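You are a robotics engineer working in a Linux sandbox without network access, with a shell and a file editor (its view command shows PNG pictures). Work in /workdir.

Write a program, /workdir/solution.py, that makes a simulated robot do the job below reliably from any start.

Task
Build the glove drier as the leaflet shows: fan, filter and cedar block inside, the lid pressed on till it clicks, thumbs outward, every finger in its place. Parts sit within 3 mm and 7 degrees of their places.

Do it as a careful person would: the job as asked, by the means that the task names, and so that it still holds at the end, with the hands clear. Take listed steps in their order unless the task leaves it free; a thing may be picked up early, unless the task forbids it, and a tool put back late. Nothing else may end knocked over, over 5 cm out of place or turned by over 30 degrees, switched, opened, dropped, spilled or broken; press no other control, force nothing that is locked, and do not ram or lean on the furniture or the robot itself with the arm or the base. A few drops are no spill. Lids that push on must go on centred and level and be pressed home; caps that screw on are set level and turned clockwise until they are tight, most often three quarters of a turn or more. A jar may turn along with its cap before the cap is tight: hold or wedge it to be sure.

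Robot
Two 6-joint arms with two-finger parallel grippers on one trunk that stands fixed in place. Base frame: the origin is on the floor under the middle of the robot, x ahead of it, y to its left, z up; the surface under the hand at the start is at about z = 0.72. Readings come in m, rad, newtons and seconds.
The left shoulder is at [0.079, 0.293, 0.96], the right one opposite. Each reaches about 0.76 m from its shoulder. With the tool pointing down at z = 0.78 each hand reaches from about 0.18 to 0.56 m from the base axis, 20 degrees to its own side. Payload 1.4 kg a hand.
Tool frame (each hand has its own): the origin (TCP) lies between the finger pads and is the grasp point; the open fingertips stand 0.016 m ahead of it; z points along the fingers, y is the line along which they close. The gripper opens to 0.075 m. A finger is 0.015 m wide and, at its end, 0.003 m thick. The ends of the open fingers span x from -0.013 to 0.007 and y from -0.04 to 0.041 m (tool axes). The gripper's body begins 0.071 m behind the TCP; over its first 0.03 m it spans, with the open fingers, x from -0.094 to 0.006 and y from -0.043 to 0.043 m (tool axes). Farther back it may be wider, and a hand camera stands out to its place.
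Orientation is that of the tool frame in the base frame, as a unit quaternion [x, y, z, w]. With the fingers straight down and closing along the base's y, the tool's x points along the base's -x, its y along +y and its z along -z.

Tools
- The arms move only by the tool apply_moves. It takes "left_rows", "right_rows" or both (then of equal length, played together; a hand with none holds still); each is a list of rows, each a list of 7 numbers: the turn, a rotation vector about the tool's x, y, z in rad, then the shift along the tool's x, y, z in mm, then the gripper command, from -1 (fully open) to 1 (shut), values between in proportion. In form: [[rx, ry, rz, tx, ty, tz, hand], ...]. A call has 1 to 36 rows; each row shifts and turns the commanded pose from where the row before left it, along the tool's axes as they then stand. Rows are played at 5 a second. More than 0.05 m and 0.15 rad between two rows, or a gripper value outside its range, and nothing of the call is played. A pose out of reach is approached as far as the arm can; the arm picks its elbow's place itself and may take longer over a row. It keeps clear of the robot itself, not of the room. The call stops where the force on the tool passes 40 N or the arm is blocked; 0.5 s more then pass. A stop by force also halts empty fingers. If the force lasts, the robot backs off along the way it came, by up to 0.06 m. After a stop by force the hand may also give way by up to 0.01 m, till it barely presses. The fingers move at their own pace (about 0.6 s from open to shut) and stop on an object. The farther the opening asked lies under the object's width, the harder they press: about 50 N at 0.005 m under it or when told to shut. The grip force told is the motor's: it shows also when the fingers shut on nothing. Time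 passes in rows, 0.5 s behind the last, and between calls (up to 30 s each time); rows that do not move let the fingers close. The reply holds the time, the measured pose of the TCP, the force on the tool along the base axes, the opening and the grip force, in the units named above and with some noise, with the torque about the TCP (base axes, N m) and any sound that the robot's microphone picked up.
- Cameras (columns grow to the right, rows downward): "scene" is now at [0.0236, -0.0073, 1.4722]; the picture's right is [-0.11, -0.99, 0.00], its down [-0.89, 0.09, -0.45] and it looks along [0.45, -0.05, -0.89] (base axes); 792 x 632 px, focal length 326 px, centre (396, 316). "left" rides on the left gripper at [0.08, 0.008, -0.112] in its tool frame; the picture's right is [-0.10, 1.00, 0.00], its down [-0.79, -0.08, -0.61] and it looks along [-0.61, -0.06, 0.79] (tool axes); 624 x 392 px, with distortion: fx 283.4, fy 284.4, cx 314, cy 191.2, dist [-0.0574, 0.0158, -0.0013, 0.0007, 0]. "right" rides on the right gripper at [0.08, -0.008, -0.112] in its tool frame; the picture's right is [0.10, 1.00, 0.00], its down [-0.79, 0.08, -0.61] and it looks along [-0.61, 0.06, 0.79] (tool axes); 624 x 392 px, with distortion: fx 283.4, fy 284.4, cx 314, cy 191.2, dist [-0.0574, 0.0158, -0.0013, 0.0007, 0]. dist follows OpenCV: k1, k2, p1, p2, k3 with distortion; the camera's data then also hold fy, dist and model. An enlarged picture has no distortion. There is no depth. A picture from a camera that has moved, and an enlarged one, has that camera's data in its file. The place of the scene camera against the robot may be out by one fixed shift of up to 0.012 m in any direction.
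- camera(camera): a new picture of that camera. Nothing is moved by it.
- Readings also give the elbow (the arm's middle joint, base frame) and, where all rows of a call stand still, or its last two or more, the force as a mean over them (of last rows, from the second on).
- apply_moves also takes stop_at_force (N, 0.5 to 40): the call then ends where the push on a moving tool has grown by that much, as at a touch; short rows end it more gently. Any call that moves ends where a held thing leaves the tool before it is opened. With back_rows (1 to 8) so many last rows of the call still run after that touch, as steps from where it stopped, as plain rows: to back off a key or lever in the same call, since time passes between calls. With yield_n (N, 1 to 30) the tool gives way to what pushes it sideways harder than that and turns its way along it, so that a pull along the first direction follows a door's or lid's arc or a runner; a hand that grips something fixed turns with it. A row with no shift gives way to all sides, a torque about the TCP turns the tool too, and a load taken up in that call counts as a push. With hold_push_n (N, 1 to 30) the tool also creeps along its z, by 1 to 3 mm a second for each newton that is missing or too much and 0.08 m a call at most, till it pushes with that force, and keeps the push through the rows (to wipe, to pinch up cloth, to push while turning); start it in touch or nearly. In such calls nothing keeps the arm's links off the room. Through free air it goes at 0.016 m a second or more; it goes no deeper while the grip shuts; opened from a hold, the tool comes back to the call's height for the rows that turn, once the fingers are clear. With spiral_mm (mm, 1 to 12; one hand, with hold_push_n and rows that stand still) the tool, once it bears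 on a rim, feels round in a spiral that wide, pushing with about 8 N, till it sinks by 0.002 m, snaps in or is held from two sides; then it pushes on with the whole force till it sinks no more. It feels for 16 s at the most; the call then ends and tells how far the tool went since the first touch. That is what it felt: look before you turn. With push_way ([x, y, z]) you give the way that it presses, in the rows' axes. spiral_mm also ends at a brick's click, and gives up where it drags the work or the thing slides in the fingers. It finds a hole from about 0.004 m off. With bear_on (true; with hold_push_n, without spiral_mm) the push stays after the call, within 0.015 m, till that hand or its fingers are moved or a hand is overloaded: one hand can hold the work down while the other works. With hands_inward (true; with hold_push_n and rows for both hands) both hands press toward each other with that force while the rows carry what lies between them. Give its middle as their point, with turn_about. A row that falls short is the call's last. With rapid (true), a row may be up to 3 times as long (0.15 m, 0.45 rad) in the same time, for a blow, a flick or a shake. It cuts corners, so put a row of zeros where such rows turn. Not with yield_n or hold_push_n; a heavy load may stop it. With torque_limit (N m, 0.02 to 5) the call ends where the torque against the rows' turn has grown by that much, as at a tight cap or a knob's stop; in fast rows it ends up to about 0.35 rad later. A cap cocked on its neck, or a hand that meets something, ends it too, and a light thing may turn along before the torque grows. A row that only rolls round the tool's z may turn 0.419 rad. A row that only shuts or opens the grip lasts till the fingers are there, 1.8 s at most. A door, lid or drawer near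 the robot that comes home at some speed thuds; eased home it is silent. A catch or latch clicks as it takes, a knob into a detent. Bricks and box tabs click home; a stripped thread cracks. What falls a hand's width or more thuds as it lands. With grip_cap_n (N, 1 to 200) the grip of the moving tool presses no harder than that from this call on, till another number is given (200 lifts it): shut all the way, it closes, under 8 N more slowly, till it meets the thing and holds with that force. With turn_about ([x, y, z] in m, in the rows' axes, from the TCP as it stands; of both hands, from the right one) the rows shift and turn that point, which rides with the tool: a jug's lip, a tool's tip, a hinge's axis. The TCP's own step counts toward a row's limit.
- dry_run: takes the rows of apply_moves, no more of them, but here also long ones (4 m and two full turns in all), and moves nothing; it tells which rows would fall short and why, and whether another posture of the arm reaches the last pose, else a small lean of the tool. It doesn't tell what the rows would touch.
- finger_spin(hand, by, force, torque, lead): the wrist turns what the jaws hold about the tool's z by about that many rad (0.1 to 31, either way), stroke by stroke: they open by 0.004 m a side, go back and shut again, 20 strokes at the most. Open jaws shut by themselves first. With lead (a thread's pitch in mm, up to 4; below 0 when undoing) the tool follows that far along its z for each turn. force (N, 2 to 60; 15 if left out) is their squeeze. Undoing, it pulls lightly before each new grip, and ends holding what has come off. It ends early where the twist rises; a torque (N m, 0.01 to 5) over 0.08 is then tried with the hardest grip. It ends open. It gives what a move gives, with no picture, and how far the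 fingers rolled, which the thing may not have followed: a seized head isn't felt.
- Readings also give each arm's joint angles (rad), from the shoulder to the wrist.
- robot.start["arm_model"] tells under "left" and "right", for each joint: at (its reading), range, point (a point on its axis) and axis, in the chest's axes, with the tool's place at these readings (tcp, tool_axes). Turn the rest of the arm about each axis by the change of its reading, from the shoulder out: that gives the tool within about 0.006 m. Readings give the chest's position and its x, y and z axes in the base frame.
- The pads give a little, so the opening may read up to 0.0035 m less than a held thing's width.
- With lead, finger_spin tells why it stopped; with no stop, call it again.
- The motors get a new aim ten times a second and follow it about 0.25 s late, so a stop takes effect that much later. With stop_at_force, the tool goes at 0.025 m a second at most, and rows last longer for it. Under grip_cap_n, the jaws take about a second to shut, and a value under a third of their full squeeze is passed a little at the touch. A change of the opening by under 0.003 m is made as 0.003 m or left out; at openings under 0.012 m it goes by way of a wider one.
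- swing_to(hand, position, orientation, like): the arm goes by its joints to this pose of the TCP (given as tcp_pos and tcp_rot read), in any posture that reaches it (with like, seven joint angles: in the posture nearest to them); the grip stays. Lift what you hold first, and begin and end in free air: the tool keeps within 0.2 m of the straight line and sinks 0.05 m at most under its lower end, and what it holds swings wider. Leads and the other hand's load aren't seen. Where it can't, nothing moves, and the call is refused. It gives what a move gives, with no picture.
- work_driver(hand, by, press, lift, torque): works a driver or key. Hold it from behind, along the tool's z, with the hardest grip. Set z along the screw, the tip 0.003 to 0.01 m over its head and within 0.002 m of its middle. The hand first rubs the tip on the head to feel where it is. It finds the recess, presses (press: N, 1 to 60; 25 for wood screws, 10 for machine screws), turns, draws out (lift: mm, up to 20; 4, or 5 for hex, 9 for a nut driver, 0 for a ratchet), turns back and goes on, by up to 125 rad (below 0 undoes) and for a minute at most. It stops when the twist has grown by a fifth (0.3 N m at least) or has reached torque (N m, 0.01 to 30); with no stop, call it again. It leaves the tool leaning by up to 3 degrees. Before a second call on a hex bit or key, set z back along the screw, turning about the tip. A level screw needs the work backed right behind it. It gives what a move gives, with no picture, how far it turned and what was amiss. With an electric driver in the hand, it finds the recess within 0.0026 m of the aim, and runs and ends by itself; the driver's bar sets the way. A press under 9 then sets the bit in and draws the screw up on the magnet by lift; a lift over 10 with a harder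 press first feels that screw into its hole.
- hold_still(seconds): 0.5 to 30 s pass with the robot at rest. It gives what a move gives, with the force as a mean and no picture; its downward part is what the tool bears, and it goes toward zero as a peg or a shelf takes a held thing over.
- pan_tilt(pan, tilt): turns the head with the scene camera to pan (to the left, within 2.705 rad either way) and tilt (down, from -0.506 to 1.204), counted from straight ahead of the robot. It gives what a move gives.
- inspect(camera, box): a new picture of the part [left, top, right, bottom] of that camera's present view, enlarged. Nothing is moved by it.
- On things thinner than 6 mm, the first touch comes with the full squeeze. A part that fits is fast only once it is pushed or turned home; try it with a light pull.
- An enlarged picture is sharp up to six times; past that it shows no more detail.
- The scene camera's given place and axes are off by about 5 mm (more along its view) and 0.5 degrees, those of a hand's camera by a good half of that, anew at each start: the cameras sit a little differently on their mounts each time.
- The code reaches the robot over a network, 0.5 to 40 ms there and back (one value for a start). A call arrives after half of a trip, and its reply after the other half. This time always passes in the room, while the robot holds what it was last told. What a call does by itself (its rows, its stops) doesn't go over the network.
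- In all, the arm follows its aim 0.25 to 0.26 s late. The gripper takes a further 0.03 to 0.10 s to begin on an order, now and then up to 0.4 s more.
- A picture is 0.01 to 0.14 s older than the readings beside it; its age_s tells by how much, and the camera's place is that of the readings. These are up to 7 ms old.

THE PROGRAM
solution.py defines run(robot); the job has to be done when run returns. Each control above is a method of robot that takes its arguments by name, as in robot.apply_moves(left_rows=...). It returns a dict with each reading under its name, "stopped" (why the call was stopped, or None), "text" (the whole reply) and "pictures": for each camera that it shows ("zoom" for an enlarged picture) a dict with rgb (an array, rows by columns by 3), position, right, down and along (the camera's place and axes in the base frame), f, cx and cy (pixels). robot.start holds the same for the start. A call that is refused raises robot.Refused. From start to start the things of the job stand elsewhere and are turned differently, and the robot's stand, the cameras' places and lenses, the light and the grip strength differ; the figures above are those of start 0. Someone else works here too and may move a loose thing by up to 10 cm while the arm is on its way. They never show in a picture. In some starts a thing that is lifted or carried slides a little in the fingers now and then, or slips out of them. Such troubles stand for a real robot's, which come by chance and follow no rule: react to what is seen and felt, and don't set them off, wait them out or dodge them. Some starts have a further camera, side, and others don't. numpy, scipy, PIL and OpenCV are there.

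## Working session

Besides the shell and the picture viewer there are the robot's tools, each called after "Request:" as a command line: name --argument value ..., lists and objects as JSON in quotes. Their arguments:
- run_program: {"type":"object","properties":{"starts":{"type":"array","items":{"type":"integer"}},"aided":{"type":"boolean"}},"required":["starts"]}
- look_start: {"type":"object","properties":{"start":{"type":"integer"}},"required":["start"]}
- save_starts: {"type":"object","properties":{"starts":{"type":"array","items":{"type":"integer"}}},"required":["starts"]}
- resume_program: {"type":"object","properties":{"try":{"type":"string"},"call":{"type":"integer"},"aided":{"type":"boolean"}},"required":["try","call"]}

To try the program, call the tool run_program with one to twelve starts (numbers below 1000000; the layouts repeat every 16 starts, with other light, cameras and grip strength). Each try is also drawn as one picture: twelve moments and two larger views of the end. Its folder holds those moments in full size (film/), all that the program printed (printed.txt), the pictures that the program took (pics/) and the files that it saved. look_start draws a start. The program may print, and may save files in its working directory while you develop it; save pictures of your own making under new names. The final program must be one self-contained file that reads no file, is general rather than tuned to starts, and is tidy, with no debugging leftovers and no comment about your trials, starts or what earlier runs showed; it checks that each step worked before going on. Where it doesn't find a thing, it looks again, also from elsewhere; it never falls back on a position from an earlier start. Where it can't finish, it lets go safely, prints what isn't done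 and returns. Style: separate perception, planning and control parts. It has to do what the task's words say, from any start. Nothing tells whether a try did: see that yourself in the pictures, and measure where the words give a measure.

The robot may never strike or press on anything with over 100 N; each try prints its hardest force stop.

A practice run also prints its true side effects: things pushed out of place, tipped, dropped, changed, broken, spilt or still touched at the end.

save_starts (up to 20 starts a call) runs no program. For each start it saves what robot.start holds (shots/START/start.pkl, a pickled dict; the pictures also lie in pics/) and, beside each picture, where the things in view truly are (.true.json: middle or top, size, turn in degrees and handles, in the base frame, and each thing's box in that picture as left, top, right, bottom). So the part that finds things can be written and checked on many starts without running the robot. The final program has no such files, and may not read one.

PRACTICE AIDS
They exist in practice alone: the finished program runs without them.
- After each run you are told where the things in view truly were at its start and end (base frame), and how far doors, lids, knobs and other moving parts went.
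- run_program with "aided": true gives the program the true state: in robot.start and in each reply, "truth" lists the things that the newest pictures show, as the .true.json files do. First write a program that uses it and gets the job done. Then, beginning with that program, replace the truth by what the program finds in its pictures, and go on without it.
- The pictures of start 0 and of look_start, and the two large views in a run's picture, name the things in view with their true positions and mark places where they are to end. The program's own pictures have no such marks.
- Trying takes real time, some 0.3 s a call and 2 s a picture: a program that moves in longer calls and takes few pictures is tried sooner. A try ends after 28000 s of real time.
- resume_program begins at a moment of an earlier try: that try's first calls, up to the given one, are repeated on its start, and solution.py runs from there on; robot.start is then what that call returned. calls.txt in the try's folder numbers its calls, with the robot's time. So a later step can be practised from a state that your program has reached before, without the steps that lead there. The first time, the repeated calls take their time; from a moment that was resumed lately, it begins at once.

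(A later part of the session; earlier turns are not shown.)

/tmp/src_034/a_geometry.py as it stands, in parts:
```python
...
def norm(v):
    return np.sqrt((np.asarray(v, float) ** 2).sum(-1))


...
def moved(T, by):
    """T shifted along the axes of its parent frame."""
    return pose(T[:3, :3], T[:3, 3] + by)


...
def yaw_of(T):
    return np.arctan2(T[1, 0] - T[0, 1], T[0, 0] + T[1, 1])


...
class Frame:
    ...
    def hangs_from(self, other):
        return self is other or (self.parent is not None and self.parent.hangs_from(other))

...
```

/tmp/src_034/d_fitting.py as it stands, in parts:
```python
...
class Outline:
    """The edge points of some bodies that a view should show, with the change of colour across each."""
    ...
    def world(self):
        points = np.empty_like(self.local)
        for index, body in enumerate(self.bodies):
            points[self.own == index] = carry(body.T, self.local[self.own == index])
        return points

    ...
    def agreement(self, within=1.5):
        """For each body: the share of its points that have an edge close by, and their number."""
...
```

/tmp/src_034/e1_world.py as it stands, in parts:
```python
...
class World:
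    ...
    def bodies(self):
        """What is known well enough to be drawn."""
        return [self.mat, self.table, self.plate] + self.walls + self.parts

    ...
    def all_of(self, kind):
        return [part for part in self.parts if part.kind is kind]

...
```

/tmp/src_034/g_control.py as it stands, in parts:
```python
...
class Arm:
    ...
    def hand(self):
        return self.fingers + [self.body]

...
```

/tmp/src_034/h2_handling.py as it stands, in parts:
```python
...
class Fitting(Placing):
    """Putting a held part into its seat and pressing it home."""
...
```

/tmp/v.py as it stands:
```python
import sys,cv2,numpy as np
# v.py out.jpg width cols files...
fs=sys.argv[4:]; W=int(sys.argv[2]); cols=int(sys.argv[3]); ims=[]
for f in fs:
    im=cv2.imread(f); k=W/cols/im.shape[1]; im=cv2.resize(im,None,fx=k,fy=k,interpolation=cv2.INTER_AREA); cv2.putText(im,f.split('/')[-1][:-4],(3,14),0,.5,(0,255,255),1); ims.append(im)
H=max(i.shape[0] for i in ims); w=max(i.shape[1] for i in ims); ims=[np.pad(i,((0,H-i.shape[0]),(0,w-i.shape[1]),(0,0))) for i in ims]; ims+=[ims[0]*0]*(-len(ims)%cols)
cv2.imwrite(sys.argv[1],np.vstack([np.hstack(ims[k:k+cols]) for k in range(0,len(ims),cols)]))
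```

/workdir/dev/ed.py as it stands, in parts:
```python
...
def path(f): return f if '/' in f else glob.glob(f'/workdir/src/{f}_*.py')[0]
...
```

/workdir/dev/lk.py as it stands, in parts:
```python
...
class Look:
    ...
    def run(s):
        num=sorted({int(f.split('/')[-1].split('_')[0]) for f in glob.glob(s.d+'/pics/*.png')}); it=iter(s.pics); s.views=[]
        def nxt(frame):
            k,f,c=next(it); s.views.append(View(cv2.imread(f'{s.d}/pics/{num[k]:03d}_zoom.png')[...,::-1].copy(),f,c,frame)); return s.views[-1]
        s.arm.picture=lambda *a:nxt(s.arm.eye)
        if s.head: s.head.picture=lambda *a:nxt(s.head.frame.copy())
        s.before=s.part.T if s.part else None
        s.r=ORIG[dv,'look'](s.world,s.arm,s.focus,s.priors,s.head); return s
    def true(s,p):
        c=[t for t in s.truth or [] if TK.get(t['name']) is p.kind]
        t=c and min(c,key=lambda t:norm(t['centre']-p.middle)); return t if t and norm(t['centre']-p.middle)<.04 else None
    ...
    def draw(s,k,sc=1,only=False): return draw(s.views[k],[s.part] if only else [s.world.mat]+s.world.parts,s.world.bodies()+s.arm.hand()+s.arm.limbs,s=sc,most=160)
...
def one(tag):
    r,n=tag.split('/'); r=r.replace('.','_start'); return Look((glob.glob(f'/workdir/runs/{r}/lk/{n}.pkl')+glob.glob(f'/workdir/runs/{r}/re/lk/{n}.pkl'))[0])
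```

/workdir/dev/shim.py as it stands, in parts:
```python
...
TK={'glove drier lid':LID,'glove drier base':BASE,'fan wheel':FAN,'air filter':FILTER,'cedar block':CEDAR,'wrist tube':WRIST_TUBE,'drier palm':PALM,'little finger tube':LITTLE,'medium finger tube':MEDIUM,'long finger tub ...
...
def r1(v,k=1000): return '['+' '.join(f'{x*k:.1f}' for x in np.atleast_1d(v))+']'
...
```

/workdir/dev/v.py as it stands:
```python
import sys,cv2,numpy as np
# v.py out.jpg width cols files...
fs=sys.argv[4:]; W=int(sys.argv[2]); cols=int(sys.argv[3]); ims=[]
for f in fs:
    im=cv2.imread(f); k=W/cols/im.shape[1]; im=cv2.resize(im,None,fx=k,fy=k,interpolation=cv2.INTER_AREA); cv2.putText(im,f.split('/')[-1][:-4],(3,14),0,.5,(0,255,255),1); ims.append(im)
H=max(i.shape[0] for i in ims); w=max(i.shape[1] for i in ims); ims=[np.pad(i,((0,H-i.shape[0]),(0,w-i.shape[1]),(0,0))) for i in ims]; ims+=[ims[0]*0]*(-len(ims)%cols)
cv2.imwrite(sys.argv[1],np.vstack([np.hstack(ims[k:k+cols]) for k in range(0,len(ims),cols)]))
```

```bash
cd /workdir; sed -n 51,66p runs/034_start86/log.txt | cut -c1-170; cd runs/034_start86/ov; python /workdir/dev/v.py /tmp/o.jpg 1100 3 036s.jpg 035c.jpg 036c.jpg 037.jpg 064.jpg 072.jpg
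```

```text
  DROP fan rel [-6.7 92.6 93.7]
!! t=321 fan: injected drop
  confirms cedar block False 0.04 0.97
!! t=328 the cedar block isn't where it was
  TRUE fan wheel [464.2 94.6 772.0] rel [-21.0 89.0 43.0] tilt 15
  TRUE cedar block [486.2 93.6 749.0] rel [1.0 88.0 20.0] tilt 0
  over fan 0.61 [463.5 90.5 766.3] tilt 102
   [35] tool 1.9/0.3 ag 0.78
  closer [463.5 90.5 766.3] fan -> fan 0.53 [464.6 94.7 772.0] tilt 15 e-t[15.6 5.7 -0.0] y-70.0 t15
   [36] tool 0.7/0.2 ag 0.83
  closer [465.6 95.5 747.0] -> cedar block 0.82 [486.5 92.9 748.9] tilt 0 e-t[15.5 4.9 -0.1] y90.0 t0
== cedar block t=366 cedar block@[486.5 92.9 748.9] left z[0.2 0.0 -1.0] y[0.0 1.0 0.0]  cpu 6
   [37] tool 0.6/0.5 ag 0.84 0.00/0 d 1.4/1.1  e-t[16.1 6.1 -0.1] y90.0 t0
!! t=383 cedar block: the cedar block isn't seen where it was
   [38] tool 0.8/0.1 ag 0.86
  closer [486.5 92.9 748.9] cedar block -> cedar block 0.95 [486.3 93.2 748.7] tilt 1 e-t[15.3 5.2 -0.3] y90.0 t0
```

View /tmp/o.jpg

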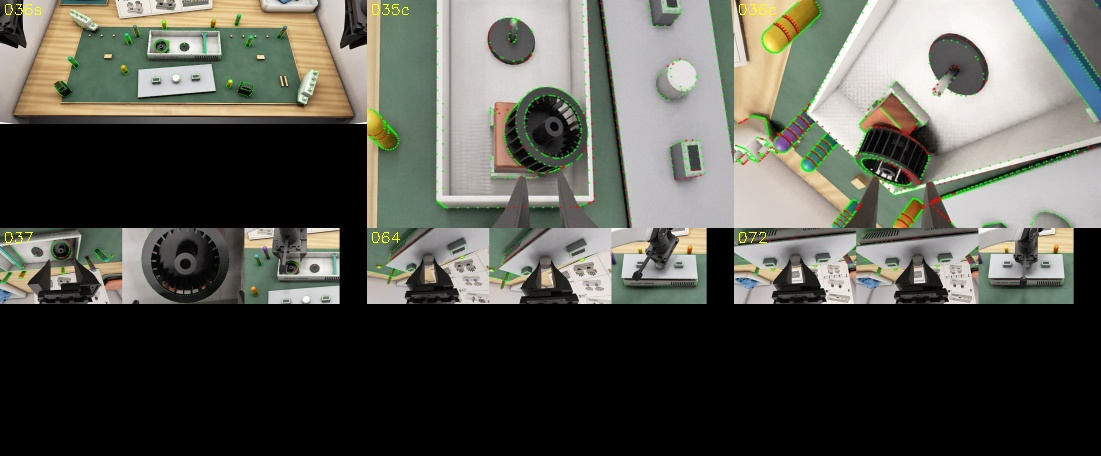

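```bash
cd /workdir; cat > dev/dr.py <<'E'
# the drier test in Fitting.see: true vs shifted model
import sys; sys.path.insert(0,'/workdir/dev')
from lk import *
import dv
k=int(sys.argv[1]); i=0
dv.refind_load=lambda *a:None
for f in (f for g in sys.argv[2:] for f in sorted(glob.glob(f'/workdir/runs/{g}/lk/*.pkl'))):
    l=Look(f)
    if not (l.held and l.c1=='Fitting.see' and l.part.kind is LID and 'line' not in l.c2): continue
    i+=1
    if i%2!=k: continue
    row=[]
    for d in ((0,0),(3,0),(0,4),(8,0),(0,12),(30,20)):
        l=Look(f); b=l.world.all_of(BASE)[0]; b.T=moved(b.T,np.r_[d,0]*MM); T0=b.T
        for p in l.priors:
            if p.frame is b: p.mean=b.local@p.handle
        l.run(); built=[p for p in l.world.parts if p.hangs_from(b)]; sc=l.world.bodies()+l.arm.hand()
        a=np.array([Outline(v,built,sc+l.arm.limbs*(j==2),160).agreement(1.3*np.sqrt(v.f/l.views[0].f)) for j,v in enumerate(l.views)])
        n=a[...,1].sum(1); s=a.prod(-1).sum(1)
        row.append(f'{s[:2].sum()/max(n[:2].sum(),1):.2f}/{n[:2].sum():.0f},{s[2]/max(n[2],1):.2f}/{n[2]:.0f}')
    print(l.tag,l.c2[-5:],*row,flush=True)
E
(OMP_NUM_THREADS=1 python dev/dr.py 0 '034*' > /tmp/a0.txt 2>&1 &  OMP_NUM_THREADS=1 python dev/dr.py 1 '034*' > /tmp/a1.txt 2>&1; wait); cat /tmp/a0.txt /tmp/a1.txt | sort
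```

```text
034.80/057 roach 0.00/0,0.52/144 0.00/0,0.79/132 0.00/0,0.52/144 0.00/0,0.60/85 0.00/0,0.20/156 0.19/222,0.18/41
034.80/059 enter 0.00/0,0.98/89 0.00/0,0.75/111 0.00/0,0.52/87 0.56/62,0.42/118 0.00/0,0.32/103 0.45/218,0.06/33
034.81/053 roach 0.00/0,0.52/166 0.00/0,0.49/164 0.00/0,0.39/176 0.00/0,0.55/94 0.00/0,0.21/173 0.34/216,0.21/69
034.81/055 enter 0.00/0,0.95/101 0.00/0,0.80/97 0.00/0,0.80/113 1.00/16,0.81/123 1.00/20,0.32/121 0.24/273,0.20/59
034.82/041 roach 0.97/158,0.59/160 0.97/158,0.58/160 0.98/156,0.60/160 0.15/160,0.72/160 0.64/166,0.11/160 0.17/426,0.19/75
034.82/043 enter 0.86/172,0.68/115 0.82/156,0.69/99 0.89/172,0.74/124 0.84/171,0.75/106 0.81/218,0.24/143 0.06/331,0.15/83
034.83/095 roach 0.63/150,0.47/148 0.49/122,0.53/147 0.65/150,0.47/148 0.39/111,0.66/99 0.38/132,0.13/149 0.62/203,0.13/68
034.83/097 enter 0.65/140,0.67/122 0.38/126,0.95/104 0.39/132,0.94/99 0.60/136,0.37/111 0.37/134,0.56/109 0.29/240,0.11/34
034.84/084 roach 0.00/0,0.51/164 0.00/0,0.52/161 0.00/0,0.44/168 0.98/104,0.58/99 0.00/0,0.13/167 0.41/238,0.12/136
034.84/086 enter 0.00/0,0.62/160 0.98/88,0.98/88 0.00/0,0.56/160 0.98/88,0.99/88 1.00/52,0.28/160 0.34/332,0.09/38
034.85/090 roach 1.00/140,0.46/153 1.00/40,0.44/150 1.00/142,0.46/153 0.00/0,0.66/108 0.99/142,0.08/162 0.34/158,0.08/169
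034.85/092 enter 0.83/140,0.89/98 0.00/92,0.99/122 0.90/142,0.40/142 0.49/179,0.09/133 0.88/188,0.09/160 0.29/248,0.26/173
034.86/064 roach 0.33/252,0.53/157 0.47/116,0.57/128 0.33/252,0.51/156 0.40/108,0.37/91 0.26/274,0.09/164 0.00/26,0.13/108
034.86/072 roach 0.30/266,0.51/139 0.27/268,0.52/139 0.27/276,0.29/148 0.36/110,0.53/79 0.19/266,0.08/147 0.00/112,0.34/103
034.86/079 roach 0.40/214,0.50/150 0.48/118,0.36/124 0.39/216,0.50/150 0.39/110,0.54/92 0.33/306,0.12/187 0.26/50,0.15/106
034.86/086 roach 0.44/268,0.50/164 0.45/116,0.38/129 0.43/269,0.47/164 0.46/116,0.33/92 0.24/280,0.10/171 0.21/42,0.14/111
034.86/088 enter 0.64/116,0.99/102 0.66/118,0.90/98 0.65/116,0.67/114 0.53/112,0.46/96 0.64/122,0.46/116 0.22/212,0.10/61
034.87/057 roach 0.61/182,0.59/172 0.47/146,0.44/155 0.59/179,0.33/180 0.00/90,0.39/103 0.58/175,0.08/182 0.00/0,0.12/159
034.87/059 enter 1.00/214,0.90/156 0.72/186,0.70/141 0.96/214,0.63/164 0.52/110,0.61/105 0.91/182,0.38/164 0.33/212,0.12/110
034.87/060 inish 0.66/161,0.28/186 0.83/127,0.40/147 0.51/194,0.55/159 0.45/112,0.70/104 0.61/158,0.12/188 0.53/40,0.17/148
034.87/062 enter 0.67/169,0.43/157 0.45/119,0.91/110 0.69/169,0.39/164 0.39/103,0.61/112 0.66/166,0.17/166 0.43/214,0.12/120
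034.87/063 inish 0.69/158,0.31/193 0.71/166,0.35/191 0.73/158,0.25/197 0.23/106,0.42/137 0.65/157,0.09/196 0.47/38,0.10/160
034.87/065 enter 0.33/246,0.51/147 0.23/236,0.60/139 0.30/238,0.39/136 0.40/206,0.56/107 0.23/266,0.22/158 0.18/78,0.13/150
034.87/071 roach 0.41/230,0.49/151 0.41/230,0.51/147 0.38/228,0.49/150 0.25/108,0.47/80 0.16/250,0.10/168 1.00/64,0.00/108
034.87/073 enter 0.98/104,1.00/81 0.39/198,0.65/120 0.41/190,0.67/117 0.44/106,0.27/105 0.85/102,0.19/149 0.15/320,0.12/107
```

```bash
cd /workdir; awk '/\[56\] tool/,/\[75\] tool/' runs/034_start87/log.txt | sed -E 's/tool [^ ]+ ag //; s/ cpu.*//' | cut -c1-170 | head -50; cat > /tmp/t1.py <<'E'
import sys; sys.path.insert(0,'/workdir/dev')
from lk import *
for n in range(55,66):
    l=one(f'034.87/{n:03d}'); b=l.world.all_of(BASE)[0]; t=l.true(b); tl=l.true(l.part) if l.part else None
    print(n,r1(b.middle-t['centre']),round(yaw_of(b.T)/DEG,1),t.get('turn'),r1(t['centre']))
E
python /tmp/t1.py
```

```text
   [56] 0.73 0.80/320 d 0.2/0.2  
   [57] 0.78 0.62/320 d 0.4/0.1 p[-1.2 -0.4 17.7] r[-0.3 0.4 -0.3] 
   [58] 0.80 0.72/320 d 0.2/0.1 p[-2.3 0.5 8.8] r[0.4 0.0 -0.5] 
   spiral 10 p[-1.3 -1.2 3.1] r[-0.1 -0.1 0.0] -> p[4.3 -1.2 0.6] r[0.8 -3.8 -0.1] [1.6, 2.2, 8.5]  
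   [59] 0.81 0.60/320 d 0.3/1.1 p[6.6 0.6 2.3] r[0.2 -3.0 1.0] 
   [60] 0.77 0.54/320 d 0.7/0.2 p[3.2 -0.9 13.8] r[-0.6 -1.6 2.4] 
   [61] 0.77 0.69/320 d 0.1/0.1 p[2.4 1.2 10.9] r[0.2 -0.6 0.5] 
   spiral 10 p[-0.3 0.7 4.8] r[-0.1 0.1 0.2] -> p[4.4 4.3 -0.2] r[1.5 -1.3 0.7] [-1.1, -1.0, 4.3]  
   [62] 0.82 0.86/320 d 1.2/2.6 p[5.0 2.3 0.4] r[-0.0 0.3 1.8] 
   [63] 0.78 0.65/320 d 0.2/0.1 p[2.6 0.0 14.7] r[-0.7 1.2 2.2] 
   [64] 0.72 0.66/320 d 0.0/0.1 p[3.1 2.0 11.6] r[0.3 -0.2 1.0] 
   spiral 10 p[-0.8 -0.6 4.8] r[-0.4 0.8 0.1] -> p[4.0 4.5 3.4] r[8.9 -7.3 1.3] [2.9, 5.6, 6.2]  
   [65] 0.68 0.64/320 d 4.5/12.8 p[0.7 2.9 3.9] r[0.1 1.8 1.5] 
!! t=619 lid: the drier isn't seen where it was
   [66] 0.73 0.73/320 d 0.1/0.1 p[-3.4 -0.5 24.7] r[-0.7 2.6 1.5] 
!! t=626 freeing the right hand: there is nowhere to put the lid as it is held
  over lid 0.71 [411.9 -210.5 744.6] tilt 0
   [67] 0.71
  closer [411.9 -210.5 744.6] lid -> lid 0.81 [409.6 -209.1 748.4] tilt 2 
  confirms thumb True 0.41 0.91
  confirms medium finger True 0.5 1.0
== lid t=654 lid@[409.6 -209.1 748.4] right z[-0.4 -0.1 -0.9] y[0.3 -1.0 -0.0] 
   [68] 0.80 0.93/320 d 1.6/0.3  
   [69] 0.77 0.90/320 d 0.3/0.1  
   [70] 0.74 0.88/320 d 0.4/0.2  
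   [71] 0.75 0.67/320 d 0.0/0.1 p[-2.9 -2.1 17.9] r[-0.3 0.5 0.2] 
   [72] 0.78 0.66/320 d 0.0/0.0 p[1.6 1.2 9.2] r[0.1 -0.1 0.7] 
   spiral 10 p[-0.9 -0.7 3.4] r[-0.3 0.6 0.1] -> p[1.7 0.7 -1.0] r[0.6 -1.2 -0.5] [-1.4, -1.7, 6.9]  
   [73] 0.83 0.76/320 d 0.9/2.3 p[-0.9 -0.3 0.1] r[0.1 0.1 0.1] 
   bear p[-3.4 -1.6 -3.1] r[-0.3 0.7 0.1] [-0.7, -0.1, 12.9] [0.14, -0.07, -0.03] 
   push 30 p[-3.4 -1.6 -3.1] r[-0.3 0.7 0.1] -> p[-1.4 -0.5 -1.7] r[0.1 -0.1 0.1] [-2.9, -1.7, 27.3] snap 
   [74] 0.84 0.90/320 d 1.0/0.3  
   seated [0.1 -0.6 0.2]
  confirms thumb True 0.41 0.91
== left wrist tube t=734 wrist tube@[386.0 284.5 758.0] left z[0.3 0.0 -1.0] y[0.0 1.0 0.0] 
   [75] 0.79 0.76/320 d 0.3/0.4  e-t[-2.1 9.4 -0.1] y151.0 t0
55 [-1.7 9.6 0.1] -0.0 None [470.0 0.0 752.0]
56 [-1.7 9.6 0.1] -0.0 None [470.0 0.0 752.0]
57 [-1.7 9.6 0.1] -0.0 None [470.0 0.0 752.0]
58 [-0.9 9.3 0.1] 0.2 None [470.0 0.0 752.0]
59 [1.2 10.2 0.1] 1.0 None [470.0 0.0 752.0]
60 [-0.7 9.6 0.0] 0.1 None [470.0 0.0 752.0]
61 [-3.8 8.2 0.0] -1.2 None [470.0 0.0 752.0]
62 [-6.1 7.7 0.0] -1.7 None [471.0 0.0 752.0]
63 [-6.2 8.4 0.0] -1.8 None [471.0 0.0 752.0]
64 [-7.1 7.7 0.0] -2.1 None [471.0 0.0 752.0]
65 [-8.9 7.4 -0.0] -2.8 None [471.0 0.0 752.0]
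```

```bash
cd /workdir; cat > /tmp/t1.py <<'E'
import sys; sys.path.insert(0,'/workdir/dev')
from lk import *
ims=[]
for t in ('034.87/058','034.87/060','034.86/064'):
    l=one(t).run(); ims+=[l.draw(1),l.draw(2)]
for k,im in enumerate(ims): cv2.imwrite(f'/tmp/i{k}.jpg',im[...,::-1])
E
python /tmp/t1.py && python dev/v.py /tmp/o.jpg 1300 2 /tmp/i[0-5].jpg
```

```text
(no output)
```

View /tmp/o.jpg

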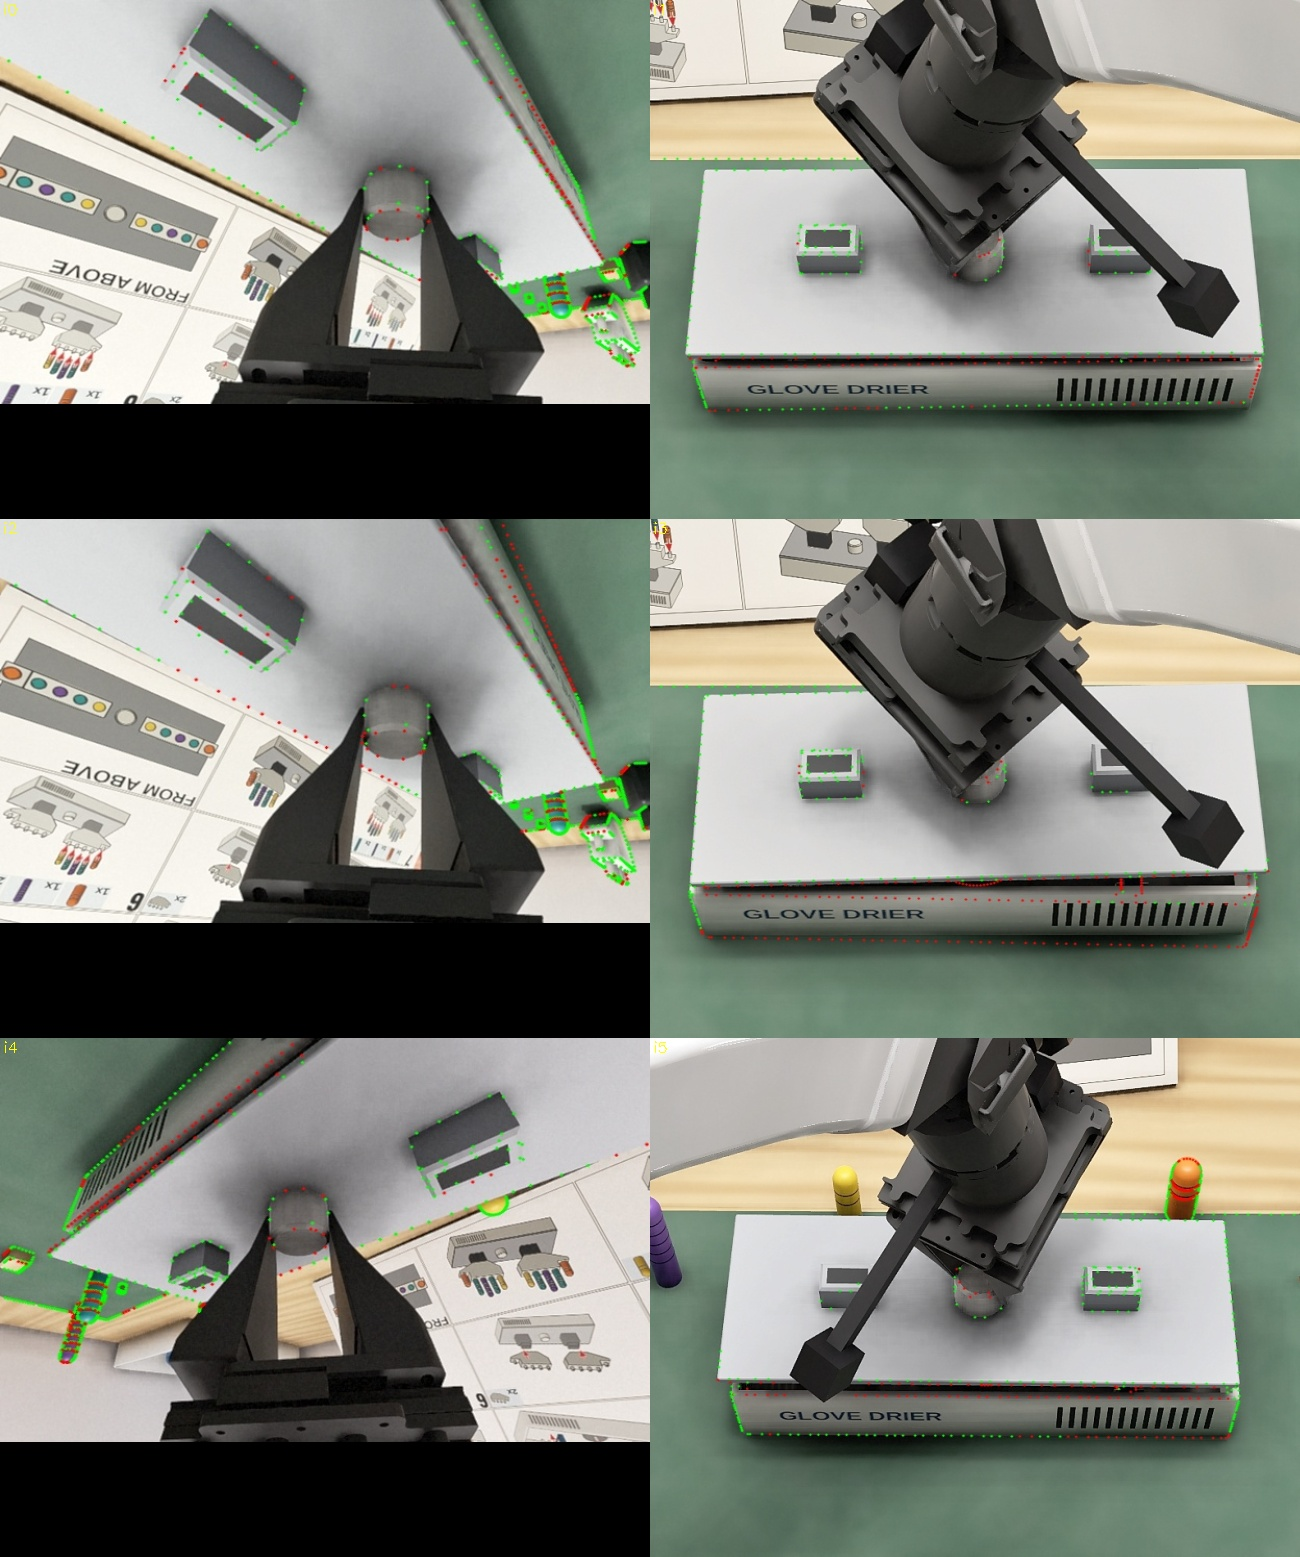

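```bash
cd /workdir; for f in runs/03[234]_*/log.txt; do echo -n "${f:5:3}.${f:14:2} "; awk '/^== /{on=($2=="lid")} on' $f | grep -E 'spiral' | sed -E 's/ +spiral 10 //; s/ \[[-0-9., ]+\] .*$//' | tr '\n' ';' | cut -c1-330; echo; done | grep -v '^$'; grep -n "^LID" -A4 src/b_models.py
```

```text
032.65 
032.66 
032.67 
032.68 p[-0.4 -1.5 3.1] r[-0.1 0.4 -0.0] -> p[0.9 -0.9 0.5] r[-0.2 0.3 -0.4];
032.69 
032.71 
032.73 
032.74 
033.75 
033.76 p[0.2 -0.9 4.7] r[0.4 0.5 -0.1] -> p[2.1 -1.3 0.1] r[1.2 -1.1 0.4];
033.77 p[0.3 0.5 2.6] r[0.3 0.7 -0.1] -> p[1.7 -1.1 -1.0] r[0.1 0.9 0.2];
033.79 
034.80 
034.81 
034.82 
034.83 
034.84 p[-0.1 -1.3 3.3] r[-0.2 0.8 -0.1] -> p[2.6 -2.9 0.1] r[-2.1 0.2 -0.2];
034.85 p[-0.5 -0.4 2.9] r[0.4 0.6 -0.1] -> p[-0.2 -3.9 -0.3] r[-0.2 0.1 0.1];
034.86 
034.87 p[-1.3 -1.2 3.1] r[-0.1 -0.1 0.0] -> p[4.3 -1.2 0.6] r[0.8 -3.8 -0.1];p[-0.3 0.7 4.8] r[-0.1 0.1 0.2] -> p[4.4 4.3 -0.2] r[1.5 -1.3 0.7];p[-0.8 -0.6 4.8] r[-0.4 0.8 0.1] -> p[4.0 4.5 3.4] r[8.9 -7.3 1.3];p[-0.9 -0.7 3.4] r[-0.3 0.6 0.1] -> p[1.7 0.7 -1.0] r[0.6 -1.2 -0.5];
205:LID = Kind("lid", lid_shape(), "white", 2, [Z],
206-           [grasp for k in range(12) for grasp in grasps_across(rot(Z * k * 15 * DEG) @ Y, 28, [(0, 0, 22.5)], leans(30))],
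207-           (), 6, (30,))
208-WRIST_TUBE = Kind("wrist tube", wrist_shape(), "black", 2, [Z, X, Y],
209-                  grasps_across(X, 30, [(0, 0, 32)], leans(67.5)) + grasps_across(Y, 44, [(0, 0, 32)], leans(67.5), .1),
```

```bash
cd /workdir; grep -h -c "" runs/0[23]*/log.txt | wc -l; grep -E "^!!" runs/0[23]*/log.txt | grep -E "isn't seen where|stands otherwise|drier" | sed -E 's/runs\/([0-9]+)_start([0-9]+).log.txt:!!/\1.\2/' | cut -c1-110 | head -50
```

```text
53
020.0 t=198 cedar block: the cedar block isn't seen where it was
026.2 t=208 fan: the fan isn't seen where it was
026.2 t=228 fan: the fan isn't seen where it was
026.2 t=314 fan: the fan isn't seen where it was
031.54 t=621 filter: the drier isn't seen where it was
031.56 t=1207 right thumb: the thumb stands otherwise than was thought
031.62 t=1336 the glove drier is built
031.64 t=340 filter: the drier isn't seen where it was
031.64 t=1415 the glove drier is built
032.65 t=1235 the glove drier is built
032.66 t=1366 the glove drier is built
032.68 t=1424 the glove drier is built
032.69 t=116 cedar block: the wrist tube stands otherwise than was thought
032.69 t=136 cedar block: the wrist tube isn't seen where it was
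032.69 t=1468 the glove drier is built
032.71 t=454 lid: the lid isn't seen where it was
032.71 t=1798 the glove drier is built
032.73 t=1220 the glove drier is built
032.74 t=880 right palm: the palm isn't seen where it was
033.75 t=664 fan: the drier isn't seen where it was
033.75 t=3182 the glove drier is built
033.76 t=1997 the glove drier is built
033.77 t=2890 the glove drier is built
033.79 SKIP lid the drier can't be made out
034.80 t=1557 the glove drier is built
034.81 t=1581 the glove drier is built
034.82 t=274 fan: the fan isn't seen where it was
034.82 t=1686 the glove drier is built
034.83 t=2142 the glove drier is built
034.84 t=2952 the glove drier is built
034.85 t=2289 the glove drier is built
034.86 t=383 cedar block: the cedar block isn't seen where it was
034.86 t=414 cedar block: the cedar block isn't seen where it was
034.86 t=447 cedar block: the cedar block isn't seen where it was
034.86 t=479 cedar block: the cedar block isn't seen where it was
034.86 t=512 cedar block: the cedar block isn't seen where it was
034.86 t=600 fan: the fan isn't seen where it was
034.86 t=701 lid: the drier isn't seen where it was
034.86 t=797 lid: the drier isn't seen where it was
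034.86 t=872 lid: the drier isn't seen where it was
034.86 t=2836 the glove drier is built
034.87 t=619 lid: the drier isn't seen where it was
034.87 t=1311 right thumb: the drier isn't seen where it was
034.87 t=1393 right thumb: the drier isn't seen where it was
034.87 t=1901 the glove drier is built
```

```bash
cd /workdir; cat > dev/mv.py <<'E'
# true jumps of things that aren't being handled, between successive looks
import sys; sys.path.insert(0,'/workdir/dev')
from lk import *
for d in sorted(glob.glob('/workdir/runs/'+sys.argv[1])):
    out=[]; prev=None; ph=None
    for f in sorted(glob.glob(d+'/lk/*.pkl')):
        try: l=Look(f)
        except Exception as e: break
        if not l.truth: continue
        cur=l.truth; h=l.arm.held and l.arm.held.kind
        if prev:
            for t in cur:
                same=[o for o in prev if o['name']==t['name']]
                if not same or len(same)<sum(o['name']==t['name'] for o in cur) or TK.get(t['name']) in (h,ph): continue
                dd=min(norm(np.array(o['centre'])-t['centre']) for o in same)
                if dd>.012: out.append(f"{l.tag[-3:]} {t['name'][:9]} {dd*1000:.0f} t{t.get('tilt')} ({l.c1[-8:]});")
        prev,ph=cur,h
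    if out: print(d[-11:],*out)
E
python dev/mv.py '03*' | cut -c1-420
```

```text
032_start69 041 cedar blo 534 t0 (k_closer);
032_start74 116 drier pal 69 t90 (als>.see);
033_start75 126 drier pal 105 t90 (k_closer);
033_start76 054 drier pal 20 t28 (k_closer);
033_start77 107 little fi 47 t90 (k_closer);
034_start82 029 fan wheel 78 t0 (als>.see);
034_start84 163 drier pal 13 t0 (see_load); 163 little fi 26 t0 (see_load); 163 thumb tub 19 t0 (see_load); 175 drier pal 15 t14 (k_closer); 175 little fi 25 t18 (k_closer); 175 medium fi 26 t15 (k_closer); 175 thumb tub 25 t14 (k_closer); 176 drier pal 15 t0 (k_closer); 176 little fi 25 t1 (k_closer); 176 medium fi 25 t4 (k_closer); 176 thumb tub 25 t0 (k_closer); 177 drier pal 23 t17 (k_closer); 177 little fi 37 t1
034_start86 066 medium fi 51 t101 (k_closer); 071 drier pal 73 t90 (see_load); 100 little fi 38 t90 (k_closer);
```

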